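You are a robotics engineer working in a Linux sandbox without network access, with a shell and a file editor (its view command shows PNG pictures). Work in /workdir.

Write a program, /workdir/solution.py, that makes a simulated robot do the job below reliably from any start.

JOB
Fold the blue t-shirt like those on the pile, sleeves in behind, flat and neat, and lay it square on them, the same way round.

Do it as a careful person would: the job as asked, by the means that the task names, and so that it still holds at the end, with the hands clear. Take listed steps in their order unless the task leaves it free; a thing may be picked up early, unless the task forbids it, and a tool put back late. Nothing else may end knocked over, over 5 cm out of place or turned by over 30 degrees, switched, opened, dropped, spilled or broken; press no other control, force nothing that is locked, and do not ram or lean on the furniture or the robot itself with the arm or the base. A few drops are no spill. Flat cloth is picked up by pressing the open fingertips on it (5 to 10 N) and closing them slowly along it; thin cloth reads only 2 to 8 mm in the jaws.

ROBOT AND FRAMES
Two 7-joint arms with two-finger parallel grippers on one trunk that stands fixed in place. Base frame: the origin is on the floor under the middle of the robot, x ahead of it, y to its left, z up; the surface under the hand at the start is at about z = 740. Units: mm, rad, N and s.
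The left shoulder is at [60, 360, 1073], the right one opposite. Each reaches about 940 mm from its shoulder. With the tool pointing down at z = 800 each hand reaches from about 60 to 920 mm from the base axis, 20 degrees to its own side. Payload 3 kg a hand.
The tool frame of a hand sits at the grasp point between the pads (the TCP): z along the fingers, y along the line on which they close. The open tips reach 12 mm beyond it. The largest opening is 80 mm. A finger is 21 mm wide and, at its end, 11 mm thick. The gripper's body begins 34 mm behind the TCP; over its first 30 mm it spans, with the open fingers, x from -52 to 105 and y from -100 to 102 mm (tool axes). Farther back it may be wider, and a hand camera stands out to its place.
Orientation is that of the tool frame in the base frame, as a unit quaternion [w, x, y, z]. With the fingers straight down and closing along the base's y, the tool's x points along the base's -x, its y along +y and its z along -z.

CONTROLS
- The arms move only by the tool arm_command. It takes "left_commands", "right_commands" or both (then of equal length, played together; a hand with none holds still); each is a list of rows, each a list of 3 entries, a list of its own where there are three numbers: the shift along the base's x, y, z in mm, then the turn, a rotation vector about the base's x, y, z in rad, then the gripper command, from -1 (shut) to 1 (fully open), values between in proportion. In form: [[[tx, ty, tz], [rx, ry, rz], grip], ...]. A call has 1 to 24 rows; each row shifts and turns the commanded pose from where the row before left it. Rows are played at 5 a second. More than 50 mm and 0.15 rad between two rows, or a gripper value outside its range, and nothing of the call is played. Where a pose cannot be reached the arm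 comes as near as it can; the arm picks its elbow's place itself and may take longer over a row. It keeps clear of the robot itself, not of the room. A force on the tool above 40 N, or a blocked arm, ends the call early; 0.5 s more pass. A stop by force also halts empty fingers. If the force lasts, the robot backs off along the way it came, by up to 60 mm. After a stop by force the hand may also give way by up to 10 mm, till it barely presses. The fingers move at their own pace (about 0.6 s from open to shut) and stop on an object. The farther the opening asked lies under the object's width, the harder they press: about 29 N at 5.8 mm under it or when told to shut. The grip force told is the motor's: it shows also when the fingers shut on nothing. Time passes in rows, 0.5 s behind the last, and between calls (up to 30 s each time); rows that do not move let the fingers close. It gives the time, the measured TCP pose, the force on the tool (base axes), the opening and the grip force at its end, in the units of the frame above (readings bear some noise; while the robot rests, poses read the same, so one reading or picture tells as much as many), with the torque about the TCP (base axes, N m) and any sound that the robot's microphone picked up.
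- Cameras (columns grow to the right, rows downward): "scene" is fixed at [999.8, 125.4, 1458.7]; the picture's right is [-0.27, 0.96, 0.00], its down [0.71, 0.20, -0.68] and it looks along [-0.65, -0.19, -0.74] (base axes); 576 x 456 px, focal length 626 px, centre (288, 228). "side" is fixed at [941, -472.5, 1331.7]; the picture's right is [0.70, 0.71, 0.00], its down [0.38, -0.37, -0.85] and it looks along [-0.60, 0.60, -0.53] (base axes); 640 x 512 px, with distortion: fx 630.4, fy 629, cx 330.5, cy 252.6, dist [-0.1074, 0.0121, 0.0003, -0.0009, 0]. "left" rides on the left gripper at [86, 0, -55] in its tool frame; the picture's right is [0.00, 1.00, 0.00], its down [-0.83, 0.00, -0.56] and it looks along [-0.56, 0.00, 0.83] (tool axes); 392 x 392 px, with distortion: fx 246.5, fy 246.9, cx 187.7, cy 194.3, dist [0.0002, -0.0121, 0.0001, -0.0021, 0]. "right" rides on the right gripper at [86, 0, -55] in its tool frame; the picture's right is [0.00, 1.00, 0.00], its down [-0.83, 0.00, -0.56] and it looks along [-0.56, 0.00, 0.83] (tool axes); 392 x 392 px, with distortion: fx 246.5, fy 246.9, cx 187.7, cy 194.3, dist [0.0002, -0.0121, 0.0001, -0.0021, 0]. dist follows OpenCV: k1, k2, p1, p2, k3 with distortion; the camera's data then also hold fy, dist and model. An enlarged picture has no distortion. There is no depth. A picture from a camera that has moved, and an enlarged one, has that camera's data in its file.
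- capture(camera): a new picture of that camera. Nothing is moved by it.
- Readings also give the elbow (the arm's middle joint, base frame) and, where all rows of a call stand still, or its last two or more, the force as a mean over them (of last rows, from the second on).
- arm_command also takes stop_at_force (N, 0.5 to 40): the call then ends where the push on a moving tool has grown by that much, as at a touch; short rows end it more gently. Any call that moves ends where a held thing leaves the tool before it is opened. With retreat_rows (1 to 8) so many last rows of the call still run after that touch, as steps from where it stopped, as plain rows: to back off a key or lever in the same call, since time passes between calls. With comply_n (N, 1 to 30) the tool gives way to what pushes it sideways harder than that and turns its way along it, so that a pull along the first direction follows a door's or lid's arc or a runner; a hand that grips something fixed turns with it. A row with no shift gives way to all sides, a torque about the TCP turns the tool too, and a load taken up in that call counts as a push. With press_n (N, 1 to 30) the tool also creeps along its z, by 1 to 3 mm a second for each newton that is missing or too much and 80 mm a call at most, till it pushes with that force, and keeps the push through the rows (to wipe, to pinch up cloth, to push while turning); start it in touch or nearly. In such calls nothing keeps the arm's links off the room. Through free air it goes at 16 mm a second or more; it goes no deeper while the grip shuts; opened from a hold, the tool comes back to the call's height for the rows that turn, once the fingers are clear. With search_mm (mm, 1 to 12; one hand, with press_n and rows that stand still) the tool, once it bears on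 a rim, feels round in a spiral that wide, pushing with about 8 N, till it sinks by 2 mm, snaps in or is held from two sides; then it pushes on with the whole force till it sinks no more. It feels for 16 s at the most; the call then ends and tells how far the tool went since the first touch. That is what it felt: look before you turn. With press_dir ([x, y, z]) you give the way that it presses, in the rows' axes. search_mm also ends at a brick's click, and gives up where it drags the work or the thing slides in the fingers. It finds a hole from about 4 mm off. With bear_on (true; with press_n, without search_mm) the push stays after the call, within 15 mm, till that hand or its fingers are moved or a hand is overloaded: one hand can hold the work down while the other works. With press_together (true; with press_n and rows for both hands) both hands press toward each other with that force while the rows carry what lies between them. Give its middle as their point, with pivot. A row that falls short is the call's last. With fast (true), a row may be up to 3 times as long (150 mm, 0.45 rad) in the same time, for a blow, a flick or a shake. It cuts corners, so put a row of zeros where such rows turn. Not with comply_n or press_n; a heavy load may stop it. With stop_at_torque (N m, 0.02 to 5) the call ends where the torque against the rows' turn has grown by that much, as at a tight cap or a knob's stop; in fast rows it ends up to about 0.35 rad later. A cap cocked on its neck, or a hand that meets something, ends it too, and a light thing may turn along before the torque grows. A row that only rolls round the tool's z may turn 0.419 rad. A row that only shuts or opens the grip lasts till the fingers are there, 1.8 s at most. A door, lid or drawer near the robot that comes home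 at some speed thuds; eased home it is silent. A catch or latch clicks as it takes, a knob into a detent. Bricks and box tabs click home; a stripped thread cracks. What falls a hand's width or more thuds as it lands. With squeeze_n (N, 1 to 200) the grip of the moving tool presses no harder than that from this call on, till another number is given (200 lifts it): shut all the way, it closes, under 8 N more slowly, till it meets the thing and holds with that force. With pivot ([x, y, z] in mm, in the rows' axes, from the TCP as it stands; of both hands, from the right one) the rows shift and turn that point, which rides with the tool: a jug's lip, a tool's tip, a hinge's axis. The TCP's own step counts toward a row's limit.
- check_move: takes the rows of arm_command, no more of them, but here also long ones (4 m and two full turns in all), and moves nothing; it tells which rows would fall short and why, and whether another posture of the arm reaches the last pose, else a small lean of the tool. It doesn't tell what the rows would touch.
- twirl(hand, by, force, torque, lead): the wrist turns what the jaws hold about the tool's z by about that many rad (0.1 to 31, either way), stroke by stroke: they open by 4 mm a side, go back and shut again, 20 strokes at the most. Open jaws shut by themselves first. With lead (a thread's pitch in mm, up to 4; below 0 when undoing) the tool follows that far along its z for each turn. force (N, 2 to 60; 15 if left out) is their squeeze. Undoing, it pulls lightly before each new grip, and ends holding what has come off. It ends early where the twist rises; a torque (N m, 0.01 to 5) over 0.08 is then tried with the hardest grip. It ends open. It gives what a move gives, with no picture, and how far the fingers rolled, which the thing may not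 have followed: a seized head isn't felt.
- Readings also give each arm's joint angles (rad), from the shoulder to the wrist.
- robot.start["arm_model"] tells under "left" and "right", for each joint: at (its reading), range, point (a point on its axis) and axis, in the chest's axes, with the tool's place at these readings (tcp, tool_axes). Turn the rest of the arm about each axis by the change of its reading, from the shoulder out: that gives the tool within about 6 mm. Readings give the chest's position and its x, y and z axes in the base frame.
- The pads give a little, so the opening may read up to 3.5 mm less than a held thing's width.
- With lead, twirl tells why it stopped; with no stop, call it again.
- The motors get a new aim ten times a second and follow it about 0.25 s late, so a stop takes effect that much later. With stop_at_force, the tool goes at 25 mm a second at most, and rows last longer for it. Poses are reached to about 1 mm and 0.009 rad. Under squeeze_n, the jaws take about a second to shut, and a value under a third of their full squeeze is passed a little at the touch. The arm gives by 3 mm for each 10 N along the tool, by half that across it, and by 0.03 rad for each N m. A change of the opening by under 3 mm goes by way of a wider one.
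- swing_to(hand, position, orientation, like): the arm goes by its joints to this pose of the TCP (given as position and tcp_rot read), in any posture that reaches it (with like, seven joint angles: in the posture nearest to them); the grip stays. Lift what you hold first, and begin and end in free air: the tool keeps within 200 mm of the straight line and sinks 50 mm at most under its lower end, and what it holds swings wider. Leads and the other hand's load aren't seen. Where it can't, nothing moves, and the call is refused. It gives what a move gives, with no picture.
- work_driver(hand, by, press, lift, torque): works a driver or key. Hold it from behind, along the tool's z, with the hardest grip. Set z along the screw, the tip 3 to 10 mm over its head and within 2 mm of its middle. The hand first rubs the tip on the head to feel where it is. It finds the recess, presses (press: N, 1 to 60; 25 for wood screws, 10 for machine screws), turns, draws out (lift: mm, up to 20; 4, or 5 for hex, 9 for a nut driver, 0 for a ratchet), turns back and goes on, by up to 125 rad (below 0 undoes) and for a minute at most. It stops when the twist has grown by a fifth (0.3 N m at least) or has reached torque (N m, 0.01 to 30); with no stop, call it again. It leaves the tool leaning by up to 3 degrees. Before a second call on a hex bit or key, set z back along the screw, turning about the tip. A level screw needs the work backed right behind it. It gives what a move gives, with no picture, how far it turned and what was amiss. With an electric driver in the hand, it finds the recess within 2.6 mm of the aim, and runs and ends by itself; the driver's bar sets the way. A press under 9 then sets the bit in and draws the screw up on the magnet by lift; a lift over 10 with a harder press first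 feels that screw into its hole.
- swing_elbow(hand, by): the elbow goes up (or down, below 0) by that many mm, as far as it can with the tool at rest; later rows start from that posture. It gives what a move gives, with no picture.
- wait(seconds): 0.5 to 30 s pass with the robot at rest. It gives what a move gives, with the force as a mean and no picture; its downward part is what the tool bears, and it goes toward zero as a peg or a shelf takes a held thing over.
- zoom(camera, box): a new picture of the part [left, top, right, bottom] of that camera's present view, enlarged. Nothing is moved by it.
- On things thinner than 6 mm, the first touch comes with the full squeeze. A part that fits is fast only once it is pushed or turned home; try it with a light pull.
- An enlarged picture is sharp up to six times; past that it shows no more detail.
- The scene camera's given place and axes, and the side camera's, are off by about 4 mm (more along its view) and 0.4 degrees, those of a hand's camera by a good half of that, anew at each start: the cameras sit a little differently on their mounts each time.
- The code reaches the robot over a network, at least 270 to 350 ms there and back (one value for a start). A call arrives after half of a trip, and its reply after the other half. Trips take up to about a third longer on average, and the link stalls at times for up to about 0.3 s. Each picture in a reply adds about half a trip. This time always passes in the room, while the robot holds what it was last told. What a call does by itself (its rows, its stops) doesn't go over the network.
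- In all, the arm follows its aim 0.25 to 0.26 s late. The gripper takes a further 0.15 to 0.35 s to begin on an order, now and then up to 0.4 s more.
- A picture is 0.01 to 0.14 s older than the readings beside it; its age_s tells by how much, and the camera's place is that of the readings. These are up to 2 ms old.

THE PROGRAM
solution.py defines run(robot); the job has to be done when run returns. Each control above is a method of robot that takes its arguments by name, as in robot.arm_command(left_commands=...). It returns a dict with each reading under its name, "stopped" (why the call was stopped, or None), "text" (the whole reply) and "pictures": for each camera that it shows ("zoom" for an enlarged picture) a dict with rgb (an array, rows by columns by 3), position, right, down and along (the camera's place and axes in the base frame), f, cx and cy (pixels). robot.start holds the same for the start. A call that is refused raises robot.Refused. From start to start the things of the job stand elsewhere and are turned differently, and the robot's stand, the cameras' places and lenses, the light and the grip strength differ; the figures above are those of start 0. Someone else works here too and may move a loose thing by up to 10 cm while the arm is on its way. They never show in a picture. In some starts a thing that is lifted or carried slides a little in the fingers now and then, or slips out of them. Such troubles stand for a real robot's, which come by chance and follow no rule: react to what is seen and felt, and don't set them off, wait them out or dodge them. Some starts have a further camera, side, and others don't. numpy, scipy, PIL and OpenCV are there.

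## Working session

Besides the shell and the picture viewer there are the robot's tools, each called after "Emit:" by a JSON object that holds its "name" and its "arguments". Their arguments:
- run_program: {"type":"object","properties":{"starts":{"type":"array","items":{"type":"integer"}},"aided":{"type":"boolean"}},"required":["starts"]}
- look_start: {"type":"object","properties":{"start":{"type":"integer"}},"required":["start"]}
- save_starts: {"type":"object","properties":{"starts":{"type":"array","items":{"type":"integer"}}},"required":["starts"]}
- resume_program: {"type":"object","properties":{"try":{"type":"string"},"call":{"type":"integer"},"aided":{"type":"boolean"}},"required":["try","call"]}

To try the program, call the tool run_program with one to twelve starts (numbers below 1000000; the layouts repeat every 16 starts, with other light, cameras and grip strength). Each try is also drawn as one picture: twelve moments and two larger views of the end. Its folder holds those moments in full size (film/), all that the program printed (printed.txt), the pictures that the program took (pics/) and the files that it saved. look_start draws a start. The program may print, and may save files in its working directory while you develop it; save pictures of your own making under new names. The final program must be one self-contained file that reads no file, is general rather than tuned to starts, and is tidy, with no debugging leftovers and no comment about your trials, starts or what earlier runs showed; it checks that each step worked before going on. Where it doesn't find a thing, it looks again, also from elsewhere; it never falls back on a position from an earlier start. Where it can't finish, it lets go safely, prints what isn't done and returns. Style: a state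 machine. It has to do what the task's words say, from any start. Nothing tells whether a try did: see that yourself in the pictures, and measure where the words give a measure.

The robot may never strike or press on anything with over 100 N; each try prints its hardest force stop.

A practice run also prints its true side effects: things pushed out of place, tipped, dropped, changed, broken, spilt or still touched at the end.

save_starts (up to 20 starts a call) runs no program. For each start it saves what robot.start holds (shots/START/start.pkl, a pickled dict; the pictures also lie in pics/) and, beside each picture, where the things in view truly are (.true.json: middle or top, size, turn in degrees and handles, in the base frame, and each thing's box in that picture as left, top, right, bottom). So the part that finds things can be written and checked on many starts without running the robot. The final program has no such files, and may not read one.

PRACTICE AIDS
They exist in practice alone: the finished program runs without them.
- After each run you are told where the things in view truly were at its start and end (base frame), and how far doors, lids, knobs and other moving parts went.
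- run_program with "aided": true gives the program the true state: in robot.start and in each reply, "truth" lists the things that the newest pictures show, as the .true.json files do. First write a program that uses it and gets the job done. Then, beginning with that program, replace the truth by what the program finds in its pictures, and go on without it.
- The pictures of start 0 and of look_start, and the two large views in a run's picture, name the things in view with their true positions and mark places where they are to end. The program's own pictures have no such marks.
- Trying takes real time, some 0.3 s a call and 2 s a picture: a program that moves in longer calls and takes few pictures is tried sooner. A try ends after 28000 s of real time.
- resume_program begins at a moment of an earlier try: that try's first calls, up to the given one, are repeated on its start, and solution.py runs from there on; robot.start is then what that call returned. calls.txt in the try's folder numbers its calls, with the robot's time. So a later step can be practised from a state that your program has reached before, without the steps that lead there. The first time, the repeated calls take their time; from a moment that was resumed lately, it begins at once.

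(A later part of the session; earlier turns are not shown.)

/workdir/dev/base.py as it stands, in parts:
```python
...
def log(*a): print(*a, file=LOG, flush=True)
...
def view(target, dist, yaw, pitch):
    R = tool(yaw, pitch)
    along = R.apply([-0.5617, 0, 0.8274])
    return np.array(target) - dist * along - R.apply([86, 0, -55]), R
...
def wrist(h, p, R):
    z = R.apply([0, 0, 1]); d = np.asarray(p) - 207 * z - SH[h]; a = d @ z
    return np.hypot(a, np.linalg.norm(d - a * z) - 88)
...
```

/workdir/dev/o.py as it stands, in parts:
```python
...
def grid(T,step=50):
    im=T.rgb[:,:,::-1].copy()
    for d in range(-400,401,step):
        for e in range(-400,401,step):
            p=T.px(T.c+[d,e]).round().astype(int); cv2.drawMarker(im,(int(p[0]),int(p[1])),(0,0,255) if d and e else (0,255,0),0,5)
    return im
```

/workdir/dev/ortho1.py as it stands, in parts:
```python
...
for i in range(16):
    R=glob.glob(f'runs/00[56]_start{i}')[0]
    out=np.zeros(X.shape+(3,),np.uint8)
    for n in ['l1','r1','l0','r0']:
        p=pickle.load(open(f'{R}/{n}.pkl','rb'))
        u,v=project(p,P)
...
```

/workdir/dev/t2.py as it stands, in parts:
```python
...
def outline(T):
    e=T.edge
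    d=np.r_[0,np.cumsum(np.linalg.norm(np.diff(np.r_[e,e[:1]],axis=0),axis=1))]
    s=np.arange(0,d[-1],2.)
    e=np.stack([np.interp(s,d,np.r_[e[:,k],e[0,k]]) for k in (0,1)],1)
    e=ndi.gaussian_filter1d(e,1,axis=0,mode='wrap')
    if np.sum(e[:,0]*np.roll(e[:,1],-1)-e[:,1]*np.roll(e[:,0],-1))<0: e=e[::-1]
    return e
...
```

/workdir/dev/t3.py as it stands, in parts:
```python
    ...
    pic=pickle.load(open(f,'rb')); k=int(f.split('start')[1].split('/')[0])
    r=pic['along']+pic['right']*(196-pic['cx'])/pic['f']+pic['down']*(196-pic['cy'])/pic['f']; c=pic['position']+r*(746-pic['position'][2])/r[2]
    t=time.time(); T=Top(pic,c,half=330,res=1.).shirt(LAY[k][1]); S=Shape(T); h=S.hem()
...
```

View /workdir/pics/m.jpg

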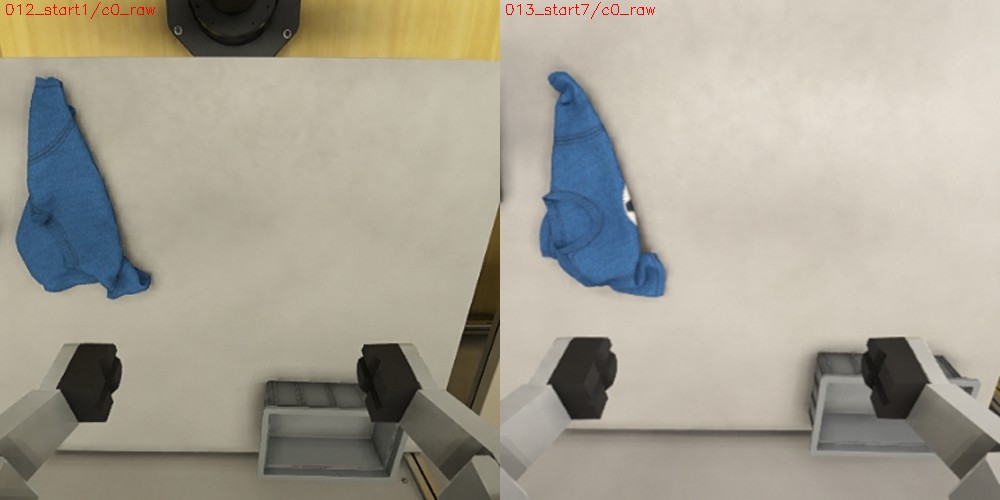

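```bash
mkdir -p /workdir/src; cd /workdir; cat > src/a_geom.py <<'EOF'
"""Fold the loose t-shirt like those on the pile and lay it square on them.

Lengths are in mm and angles in degrees, in the robot's base frame. Cloth is
measured in top views: a camera picture projected onto a level plane.
"""
import cv2
import numpy as np
from scipy import ndimage as ndi
from scipy.optimize import minimize
from scipy.spatial.transform import Rotation

HANDS = ('left', 'right')
SIDE = {'left': 1, 'right': -1}
SHOULDER = {'left': np.array([60., 360., 1073.]), 'right': np.array([60., -360., 1073.])}
CAMERA_IN_TOOL = np.array([86., 0., -55.])
TIP = 12.                  # fingertips beyond the TCP
TABLE = 740.
FLOOR = TABLE + TIP        # TCP height with the fingertips on the table

SHIRT_LENGTH = 425.
SHIRT_WIDTH = 310.
PRINT_RADIUS = 56.
FOLDED_WIDTH = 182.
FOLDED_LENGTH = 218.
FOLDED_HEIGHT = 21.


# ---------------------------------------------------------------- geometry

def norm(v):
    return np.linalg.norm(v, axis=-1)


def unit(v):
    return np.asarray(v, float) / (np.linalg.norm(v) + 1e-9)


def left_of(v):
    return np.array([-v[1], v[0]])


def heading(v):
    return np.degrees(np.arctan2(v[1], v[0]))


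def direction(angle):
    return np.array([np.cos(np.radians(angle)), np.sin(np.radians(angle))])


def wrap(angle, period=360.):
    return (angle + period / 2) % period - period / 2


def at(xy, z):
    return np.array([xy[0], xy[1], z], float)


def tool(yaw=0., pitch=0.):
    """Fingers down. At yaw 0 they close along y, with the camera on the robot's side."""
    return Rotation.from_euler('ZY', [yaw, pitch + 180], degrees=True)


def lean(rot, toward, angle):
    """Tilt the tool so that the fingertips point toward a level direction."""
    d = unit(toward[:2])
    return Rotation.from_rotvec(np.radians(angle) * np.array([d[1], -d[0], 0.])) * rot


def stretch_of(hand, pos, rot):
    """Distance from the shoulder to the wrist for a pose of the TCP."""
    fingers = rot.apply([0, 0, 1])
    d = pos - 207 * fingers - SHOULDER[hand]
    along = d @ fingers
    return np.hypot(along, norm(d - along * fingers) - 88)


def reaching(hand, pos, rot, most=65):
    """The pose, leaned away from the shoulder as far as the arm's length demands."""
    pos = np.asarray(pos, float)
    for angle in range(0, most + 1):
        leaned = lean(rot, pos - SHOULDER[hand], angle)
        if stretch_of(hand, pos, leaned) < 695:
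            break
    return pos, leaned


def in_reach(hand, xy):
    return 330 < norm(xy - SHOULDER[hand][:2]) < 835


def easy_yaw(hand, xy, yaw):
    """Of the two yaws with the same closing line, the one that suits the wrist."""
    home = heading(xy - SHOULDER[hand][:2]) / 2 - 25 * SIDE[hand]
    return home + wrap(yaw - home, 180)


def camera_pose(pos, pitch, yaw=0.):
    rot = tool(yaw, pitch)
    return np.asarray(pos, float) - rot.apply(CAMERA_IN_TOOL), rot


class Frame:
    """Level coordinates: u to the left of an axis, v along it."""

    def __init__(self, origin, up):
        self.origin, self.up = np.asarray(origin, float), unit(up)
        self.left = left_of(self.up)
        self.yaw = heading(self.up)

    def xy(self, u, v):
        return self.origin + np.multiply.outer(u, self.left) + np.multiply.outer(v, self.up)

    def uv(self, xy):
        return (xy - self.origin) @ self.left, (xy - self.origin) @ self.up


EOF
cat > src/b_see.py <<'EOF'
# -------------------------------------------------------------- perception

def project(pic, points):
    """Pixel coordinates of points in a picture; negative where they are out of view."""
    d = points - pic['position']
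    z = d @ pic['along']
    x, y = d @ pic['right'] / z, d @ pic['down'] / z
    r2 = x * x + y * y
    if 'dist' in pic:
        k1, k2, p1, p2, k3 = pic['dist']
        gain = 1 + r2 * (k1 + r2 * (k2 + r2 * k3))
        x, y = (x * gain + 2 * p1 * x * y + p2 * (r2 + 2 * x * x),
                y * gain + 2 * p2 * x * y + p1 * (r2 + 2 * y * y))
    ahead = (z > 0) & (r2 < 1.6)
    return (np.where(ahead, pic['cx'] + pic['f'] * x, -9),
            np.where(ahead, pic['cy'] + pic.get('fy', pic['f']) * y, -9))


def clear_of_fingers(pic, points):
    """Which points a hand camera sees past its own open fingers."""
    d = points - pic['position']
    z = d @ pic['along']
    return (d @ pic['down'] < .26 * z) | ((np.abs(d @ pic['right']) < .28 * z) & (d @ pic['down'] < .74 * z))


class TopView:
    """A hand camera's picture projected onto a level plane: x up, y to the left."""

    def __init__(self, pic, centre, half, z=TABLE + 6, res=1.):
        self.pic, self.centre, self.z, self.res = pic, np.array(centre[:2], float), z, res
        self.size = int(2 * half / res)
        self.grid = self.xy(np.dstack(np.meshgrid(np.arange(self.size), np.arange(self.size))))
        points = np.dstack([self.grid, np.full(self.grid.shape[:2], z)])
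        col, row = project(pic, points)
        rows, cols = pic['rgb'].shape[:2]
        self.seen = (col > 1) & (col < cols - 2) & (row > 1) & (row < rows - 2) & clear_of_fingers(pic, points)
        self.rgb = cv2.remap(np.ascontiguousarray(pic['rgb']), col.astype('f'), row.astype('f'), cv2.INTER_CUBIC)
        smooth = cv2.GaussianBlur(self.rgb.astype('f'), (0, 0), .8) + 4
        self.blueness = np.log(smooth[..., 2] / smooth[..., 0])
        self.shade = np.log(self.rgb[..., 1:].astype('f').sum(-1) + 8)
        self.blue = (self.blueness > .42) & self.seen

    def xy(self, px):
        return self.centre - (np.asarray(px, float)[..., ::-1] - self.size / 2) * self.res

    def px(self, xy):
        return ((self.centre - np.asarray(xy, float)) / self.res + self.size / 2)[..., ::-1]

    def sample(self, image, xy):
        px = self.px(xy)
        return ndi.map_coordinates(np.asarray(image, 'f'), [px[..., 1], px[..., 0]], order=1)

    def silhouette(self, corners):
        """The region that a convex body with these corners covers in this view."""
        eye = self.pic['position']
        cast = eye[:2] + (corners[:, :2] - eye[:2]) * ((self.z - eye[2]) / (corners[:, 2:] - eye[2]))
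        region = np.zeros(self.blue.shape, 'u1')
        cv2.fillConvexPoly(region, cv2.convexHull(self.px(cast).round().astype('i4')), 1)
        return region > 0


class Pile(Frame):
    """The pile's middle, the way to its collars, and the height of its top."""

    def __init__(self, origin, up, top, score=1.):
        super().__init__(origin, up)
        self.top, self.score = top, score

    def corners(self, margin):
        u, v = FOLDED_WIDTH / 2 + margin, FOLDED_LENGTH / 2 + margin
        return np.array([at(self.xy(a * u, b * v), z) for a in (1, -1) for b in (1, -1) for z in (TABLE, self.top)])


def folded_pattern(u, v):
    """How blue a folded shirt is about its middle: 1 on the cloth, -1 on its print and around it."""
    outside = np.maximum(np.abs(u) - FOLDED_WIDTH / 2, np.abs(v) - FOLDED_LENGTH / 2)
    on_print = np.hypot(u, v + FOLDED_LENGTH / 2 - PRINT_RADIUS - 4) < PRINT_RADIUS
    return np.where(outside > 22, 0., np.where((outside > 0) | on_print, -1., 1.))


def find_pile(view):
    """The best match of a folded shirt in a top view; its score is 1 for a perfect one."""
    signs = np.where(view.blue, 1., -1.).astype('f') * view.seen
    step = max(1, round(4 / view.res))
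    coarse = np.ascontiguousarray(signs[::step, ::step])
    offsets = -np.dstack(np.mgrid[-44:45, -44:45]) * step * view.res
    best = (-1., None)
    for yaw in range(0, 360, 6):
        pattern = folded_pattern(*Frame([0, 0], direction(yaw)).uv(offsets)).astype('f')
        match = cv2.filter2D(coarse, -1, pattern, borderType=cv2.BORDER_CONSTANT) / np.abs(pattern).sum()
        _, score, _, px = cv2.minMaxLoc(match)
        if score > best[0]:
            best = score, np.r_[view.xy(np.array(px) * step), yaw]
    u, v = (a.ravel() for a in np.mgrid[-120:121:3., -135:136:3.])
    pattern = folded_pattern(u, v)
    soft = cv2.GaussianBlur(signs, (0, 0), 3 / view.res)

    def mismatch(p):
        return -view.sample(soft, Frame(p[:2], direction(p[2])).xy(u, v)) @ pattern / np.abs(pattern).sum()

    fit = minimize(mismatch, best[1], method='Nelder-Mead',
                   options={'initial_simplex': best[1] + np.r_[np.zeros((1, 3)), 4 * np.eye(3)], 'xatol': .2})
    return Pile(fit.x[:2], direction(fit.x[2]), view.z, -fit.fun)


def free_run(view, start, way, across, cloth):
    """How far the bare table runs from a row of points, for each of them."""
    steps = np.arange(0, 800, view.res)
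    xy = start + across[:, None, None] * left_of(way) + steps[None, :, None] * way
    known = (view.sample(view.seen, xy) > .99) & (view.sample(cloth, xy) < .01)
    change = np.zeros(known.shape)
    for image, weight in ((view.shade, 1.), (view.blueness, 1.)):
        line = ndi.gaussian_filter(view.sample(image, xy), 1)
        change += weight * np.abs(np.roll(line, -2, 1) - np.roll(line, 2, 1))
    edges = ndi.binary_erosion(known, np.ones((3, 7)), border_value=0) & (change > .16)
    return np.where(edges.any(1), steps[edges.argmax(1)], np.nan)


class Cloth:
    """The shirt as seen from above: its outline, its corners and its stitched edges."""

    def __init__(self, view, mask):
        self.view, self.mask = view, mask
        self.points = view.grid[mask]
        self.middle = self.points.mean(0)
        self.area = len(self.points) * view.res ** 2
        self.outline = self._trace()
        self.stitched = self._stitching() > .045
        before = self.outline - np.roll(self.outline, 12, 0)
        after = np.roll(self.outline, -12, 0) - self.outline
        self.turn = wrap(heading(after.T) - heading(before.T))
        self.corners = np.flatnonzero((self.turn > 35) & (self.turn == ndi.maximum_filter1d(self.turn, 17, mode='wrap')))

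    @classmethod
    def find(cls, view, pile):
        """The largest piece of blue cloth beside the pile, or None."""
        blue = ndi.binary_opening(view.blue & ~view.silhouette(pile.corners(14)), iterations=2)
        labels, count = ndi.label(blue)
        sizes = ndi.sum(blue, labels, range(1, count + 1)) * view.res ** 2
        if count == 0 or sizes.max() < 2500:
            return None
        return cls(view, ndi.binary_fill_holes(labels == 1 + sizes.argmax()))

    def _trace(self):
        """The outline, counter-clockwise, with a point every 2 mm."""
        contours = cv2.findContours(self.mask.astype('u1'), cv2.RETR_EXTERNAL, cv2.CHAIN_APPROX_NONE)[0]
        loop = self.view.xy(max(contours, key=len)[:, 0])
        loop = np.r_[loop, loop[:1]]
        run = np.r_[0, np.cumsum(norm(np.diff(loop, axis=0)))]
        line = np.stack([np.interp(np.arange(0, run[-1], 2.), run, loop[:, k]) for k in (0, 1)], 1)
        line = ndi.gaussian_filter1d(line, 1, axis=0, mode='wrap')
        following = np.roll(line, -1, 0)
        return line if np.sum(line[:, 0] * following[:, 1] - line[:, 1] * following[:, 0]) > 0 else line[::-1]

    def _stitching(self):
        """For each outline point, the depth of a dark line that runs just inside it."""
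        tangent = np.roll(self.outline, -6, 0) - np.roll(self.outline, 6, 0)
        inward = left_of(tangent.T).T / (norm(tangent)[:, None] + 1e-9)
        shade = self.view.sample(self.view.shade, self.outline[:, None] + np.arange(7, 27.)[:, None] * inward[:, None])
        shade = ndi.gaussian_filter1d(shade, 5, axis=0, mode='wrap')
        return (np.minimum(shade[:, :-8], shade[:, 8:]) - shade[:, 4:-4]).max(1)

    def whole(self):
        """Whether all of it is in the picture."""
        return bool(self.view.sample(ndi.binary_erosion(self.view.seen, iterations=3), self.outline).min() > .5)

    def extreme(self, way):
        return self.outline[np.argmax(self.outline @ way)]

    def farthest_from(self, xy):
        return self.outline[np.argmax(norm(self.outline - xy))]

    def grip_at(self, tip, inset=16):
        """A point just inside a tip of the outline, and the way from the tip to it."""
        way = unit(self.points[norm(self.points - tip) < 45].mean(0) - tip)
        return tip + inset * way, way

    def sewn_corners(self):
        """The corners, those of the hem and the cuffs first."""
        sewn = ndi.uniform_filter1d(self.stitched.astype(float), 41, mode='wrap')
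        rank = sewn + np.minimum(self.turn, 90) / 150
        return self.outline[self.corners[np.argsort(-rank[self.corners])]]

    def hem(self):
        """The two corners of the hem, counter-clockwise, if it lies free and straight."""
        best, count = (-np.inf, None), len(self.outline)
        for i in self.corners:
            for j in self.corners:
                arc = np.arange(i, i + (j - i) % count + 1) % count
                a, b = self.outline[i], self.outline[j]
                width = norm(b - a)
                if not .76 < width / SHIRT_WIDTH < 1.11 or 2 * len(arc) > 1.15 * width:
                    continue
                bow = np.abs((self.outline[arc] - a) @ left_of(unit(b - a))).max()
                sewn = self.stitched[arc].mean()
                score = sewn - bow / 100 - abs(width - SHIRT_WIDTH) / 200
                if sewn > .55 and bow < 30 and score > best[0]:
                    best = score, (a, b)
        return best[1]

    def print_area(self):
        """How much of the white print shows."""
        inside = ndi.binary_erosion(self.mask, iterations=4)
        bright = self.view.shade > np.median(self.view.shade[inside]) + .35
        return np.sum(inside & bright & ~self.view.blue) * self.view.res ** 2

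    def axis(self, frame, along, across):
        """The frame moved onto the middle line between the two long edges, or None."""
        for _ in range(2):
            u, v = frame.uv(self.outline)
            lines = []
            for side in (1, -1):
                near = (v > along[0]) & (v < along[1]) & (side * u > across[0]) & (side * u < across[1])
                if near.sum() < (along[1] - along[0]) / 4:
                    return None
                lines.append(np.polyfit(v[near], u[near], 1))
            slope, offset = np.mean(lines, 0)
            frame = Frame(frame.xy(offset, 0), frame.up + slope * frame.left)
        return frame

    def extent(self, frame, along=(-np.inf, np.inf), across=(-np.inf, np.inf)):
        """Least and greatest u, then least and greatest v, of the cloth within a window."""
        u, v = frame.uv(self.points)
        inside = (v > along[0]) & (v < along[1]) & (u > across[0]) & (u < across[1])
        if inside.sum() < 20:
            return np.zeros(4)
        return np.r_[np.percentile(u[inside], [.2, 99.8]), np.percentile(v[inside], [.2, 99.8])]


EOF
cat > dev/t4.py <<'EOF'
import pickle,glob,time
for f in ('a_geom','b_see'): exec(open(f'/workdir/src/{f}.py').read())
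X0=[415,315,365,215,315,315,265,215,365,215,215,215,315,415,215,315]
for i in range(16):
    R=glob.glob(f'runs/00[56]_start{i}')[0]
    P={n:pickle.load(open(f'{R}/{n}.pkl','rb')) for n in ('l0','r0','l1','r1')}
    tr=pickle.load(open(f'{R}/truth.pkl','rb')); top=[t for t in tr if t['name'].startswith('folded')][0]
    t=time.time()
    ps=[find_pile(TopView(P[n],P[n]['position'][:2]+[130,0],520,z=778,res=2)) for n in ('l0','r0')]
    p=max(ps,key=lambda p:p.score)
    V=TopView(P['l0'],[550,150],560,z=740,res=2); C=Cloth.find(V,p)
    cl=ndi.binary_dilation(V.blue,iterations=14)|V.silhouette(p.corners(40))
    near=C.middle[0]-free_run(V,np.array([C.middle[0],100]),np.array([-1.,0]),np.arange(-200,200,8.),cl|ndi.binary_dilation(C.mask,iterations=14))
    V1=TopView(P['l1'],[750,200],560,z=740,res=2); cl1=ndi.binary_dilation(ndi.binary_fill_holes(V1.blue),iterations=16)
    far=C.middle[0]+free_run(V1,np.array([C.middle[0],150]),np.array([1.,0]),np.arange(-200,200,8.),cl1)
    lf=100+free_run(V,np.array([C.middle[0],100]),np.array([0,1.]),np.arange(-60,60,6.),cl)
    print(i,[round(q.score,2) for q in ps],np.round(p.origin-top['centre'][:2]),round(wrap(p.yaw-top['yaw']-90),1),'area',C.area,C.whole(),'near',np.nanmedian(near).round()-X0[i],np.isnan(near).sum(),'far',np.nanpercentile(far,[5,20,50]).round()-X0[i],'left',np.nanmedian(lf).round(),round(time.time()-t,1))
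EOF
python3 dev/t4.py 2>&1 | grep -v Warn
```

```text
Traceback (most recent call last):
  File "/workdir/dev/t4.py", line 7, in <module>
    tr=pickle.load(open(f'{R}/truth.pkl','rb')); top=[t for t in tr if t['name'].startswith('folded')][0]
                                                     ~~~~~~~~~~~~~~~~~~~~~~~~~~~~~~~~~~~~~~~~~~~~~~~~~^^^
IndexError: list index out of range
```

```bash
cd /workdir; python3 -c "
import pickle; print(pickle.load(open('runs/005_start0/truth.pkl','rb')))"; sed -i "s|tr=pickle.load(open(f'{R}/truth.pkl','rb')); top=.*|top=TOP[i]|; s|^X0=|TOP=pickle.load(open('dev/top.pkl','rb'))\nX0=|" dev/t4.py; python3 - <<'EOF'
import pickle,glob,json
TOP={}
for i in range(16):
    c=[]
    for f in glob.glob(f'/workdir/shots/{i}/pics/*.true.json'): c+=json.load(open(f))['things']
    c=[t for t in c if t['name'].startswith('folded') and t['centre'][2]>765]
    print(i,c[:1])
    TOP[i]=c[0] if c else None
pickle.dump(TOP,open('/workdir/dev/top.pkl','wb'))
EOF
python3 dev/t4.py 2>&1 | grep -v Warn
```

```text
[{'name': 'blue t-shirt', 'centre': [639.0, -4.0, 762.0], 'corners': [[527.0, -14.0, 755.0], [636.0, -99.0, 756.0], [747.0, 19.0, 750.0], [592.0, 116.0, 745.0]], 'top_z': 805.0}]
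0 [{'name': 'folded blue t-shirt', 'centre': [638.0, -418.0, 771.0], 'size': [189.0, 229.0, 21.0], 'yaw': -99.0, 'tilt': 0, 'foot_top_z': [761.0, 782.0]}]
1 [{'name': 'folded blue t-shirt', 'centre': [528.0, -537.0, 771.0], 'size': [189.0, 229.0, 21.0], 'yaw': -82.0, 'tilt': 0, 'foot_top_z': [761.0, 782.0]}]
2 [{'name': 'folded blue t-shirt', 'centre': [634.0, -333.0, 771.0], 'size': [189.0, 229.0, 21.0], 'yaw': -112.0, 'tilt': 0, 'foot_top_z': [761.0, 782.0], 'box': [409, 477, 605, 524]}]
3 [{'name': 'folded blue t-shirt', 'centre': [442.0, -407.0, 771.0], 'size': [189.0, 229.0, 21.0], 'yaw': -95.0, 'tilt': 0, 'foot_top_z': [761.0, 782.0], 'box': [374, 198, 503, 275]}]
4 [{'name': 'folded blue t-shirt', 'centre': [650.0, -462.0, 771.0], 'size': [189.0, 229.0, 21.0], 'yaw': -79.0, 'tilt': 0, 'foot_top_z': [761.0, 782.0]}]
5 [{'name': 'folded blue t-shirt', 'centre': [557.0, -387.0, 771.0], 'size': [189.0, 229.0, 21.0], 'yaw': -66.0, 'tilt': 0, 'foot_top_z': [761.0, 782.0], 'box': [408, 243, 532, 299]}]
6 [{'name': 'folded blue t-shirt', 'centre': [531.0, -309.0, 771.0], 'size': [189.0, 229.0, 21.0], 'yaw': -100.0, 'tilt': 0, 'foot_top_z': [761.0, 782.0], 'box': [384, 454, 586, 524]}]
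7 [{'name': 'folded blue t-shirt', 'centre': [420.0, -481.0, 771.0], 'size': [189.0, 229.0, 21.0], 'yaw': -99.0, 'tilt': 0, 'foot_top_z': [761.0, 782.0], 'box': [103, 180, 237, 254]}]
8 [{'name': 'folded blue t-shirt', 'centre': [691.0, -393.0, 771.0], 'size': [189.0, 229.0, 21.0], 'yaw': -71.0, 'tilt': 0, 'foot_top_z': [761.0, 782.0]}]
9 [{'name': 'folded blue t-shirt', 'centre': [536.0, -556.0, 771.0], 'size': [189.0, 229.0, 21.0], 'yaw': -73.0, 'tilt': 0, 'foot_top_z': [761.0, 782.0], 'box': [467, 432, 655, 523]}]
10 [{'name': 'folded blue t-shirt', 'centre': [456.0, -452.0, 771.0], 'size': [189.0, 229.0, 21.0], 'yaw': -107.0, 'tilt': 0, 'foot_top_z': [761.0, 782.0], 'box': [161, 247, 314, 345]}]
11 [{'name': 'folded blue t-shirt', 'centre': [400.0, -426.0, 771.0], 'size': [189.0, 229.0, 21.0], 'yaw': -98.0, 'tilt': 0, 'foot_top_z': [761.0, 782.0], 'box': [400, 257, 535, 328]}]
12 [{'name': 'folded blue t-shirt', 'centre': [642.0, -536.0, 771.0], 'size': [189.0, 229.0, 21.0], 'yaw': -88.0, 'tilt': 0, 'foot_top_z': [761.0, 782.0], 'box': [207, 456, 385, 524]}]
13 [{'name': 'folded blue t-shirt', 'centre': [608.0, -470.0, 771.0], 'size': [189.0, 229.0, 21.0], 'yaw': -83.0, 'tilt': 0, 'foot_top_z': [761.0, 782.0], 'box': [109, 160, 223, 247]}]
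14 [{'name': 'folded blue t-shirt', 'centre': [505.0, -407.0, 771.0], 'size': [189.0, 229.0, 21.0], 'yaw': -99.0, 'tilt': 0, 'foot_top_z': [761.0, 782.0], 'box': [174, 397, 319, 524]}]
15 [{'name': 'folded blue t-shirt', 'centre': [538.0, -277.0, 771.0], 'size': [189.0, 229.0, 21.0], 'yaw': -101.0, 'tilt': 0, 'foot_top_z': [761.0, 782.0], 'box': [418, 245, 568, 328]}]
0 [np.float64(0.47), np.float64(0.75)] [-17.  -1.] 0.7 area 25908 False near 12.0 2 far [634. 636. 640.] left 542.0 1.8
1 [np.float64(0.46), np.float64(0.82)] [-11.   3.] 1.4 area 24272 False near 13.0 2 far [635. 637. 641.] left 492.0 1.6
2 [np.float64(0.47), np.float64(0.76)] [-19.   5.] -0.5 area 23020 False near 9.0 2 far [631. 633. 790.] left 594.0 1.6
3 [np.float64(0.46), np.float64(0.81)] [-11.   3.] 0.7 area 30876 True near 9.0 2 far [631. 633. 637.] left 542.0 1.7
4 [np.float64(0.49), np.float64(0.71)] [-16.   0.] 1.0 area 30240 False near 12.0 2 far [630. 632. 636.] left 540.0 1.9
5 [np.float64(0.5), np.float64(0.82)] [-14.  -3.] 0.6 area 26244 False near 14.0 2 far [634. 634. 789.] left 590.0 1.6
6 [np.float64(0.46), np.float64(0.8)] [-13.   5.] -0.8 area 29852 True near 16.0 2 far [636. 638. 860.] left 588.0 1.7
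7 [np.float64(0.51), np.float64(0.82)] [-8.  5.] 0.8 area 30380 True near 9.0 2 far [633. 633. 637.] left 594.0 2.0
8 [np.float64(0.48), np.float64(0.8)] [-22.   4.] 0.8 area 28836 False near 16.0 2 far [636. 638. 858.] left 592.0 1.7
9 [np.float64(0.47), np.float64(0.81)] [-12.   3.] 1.4 area 27640 False near 12.0 2 far [633. 636. 640.] left 390.0 1.7
10 [np.float64(0.4), np.float64(0.82)] [-11.   6.] 0.0 area 14348 False near 12.0 2 far [630. 632. 634.] left 438.0 1.7
11 [np.float64(0.46), np.float64(0.81)] [-11.   3.] 0.8 area 31044 True near 7.0 2 far [629. 631. 635.] left 538.0 1.7
12 [np.float64(0.45), np.float64(0.64)] [-16.   6.] 1.8 area 21200 False near 9.0 2 far [628. 630. 636.] left 394.0 1.6
13 [np.float64(0.41), np.float64(0.75)] [-16.   3.] 0.9 area 17776 False near 10.0 2 far [630. 632. 636.] left 538.0 1.7
14 [np.float64(0.47), np.float64(0.82)] [-12.   1.] 0.6 area 29844 True near 10.0 2 far [626. 629. 632.] left 490.0 1.8
15 [np.float64(0.51), np.float64(0.79)] [-13.   3.] -0.2 area 29408 True near 9.0 2 far [631. 633. 855.] left 642.0 1.7
```

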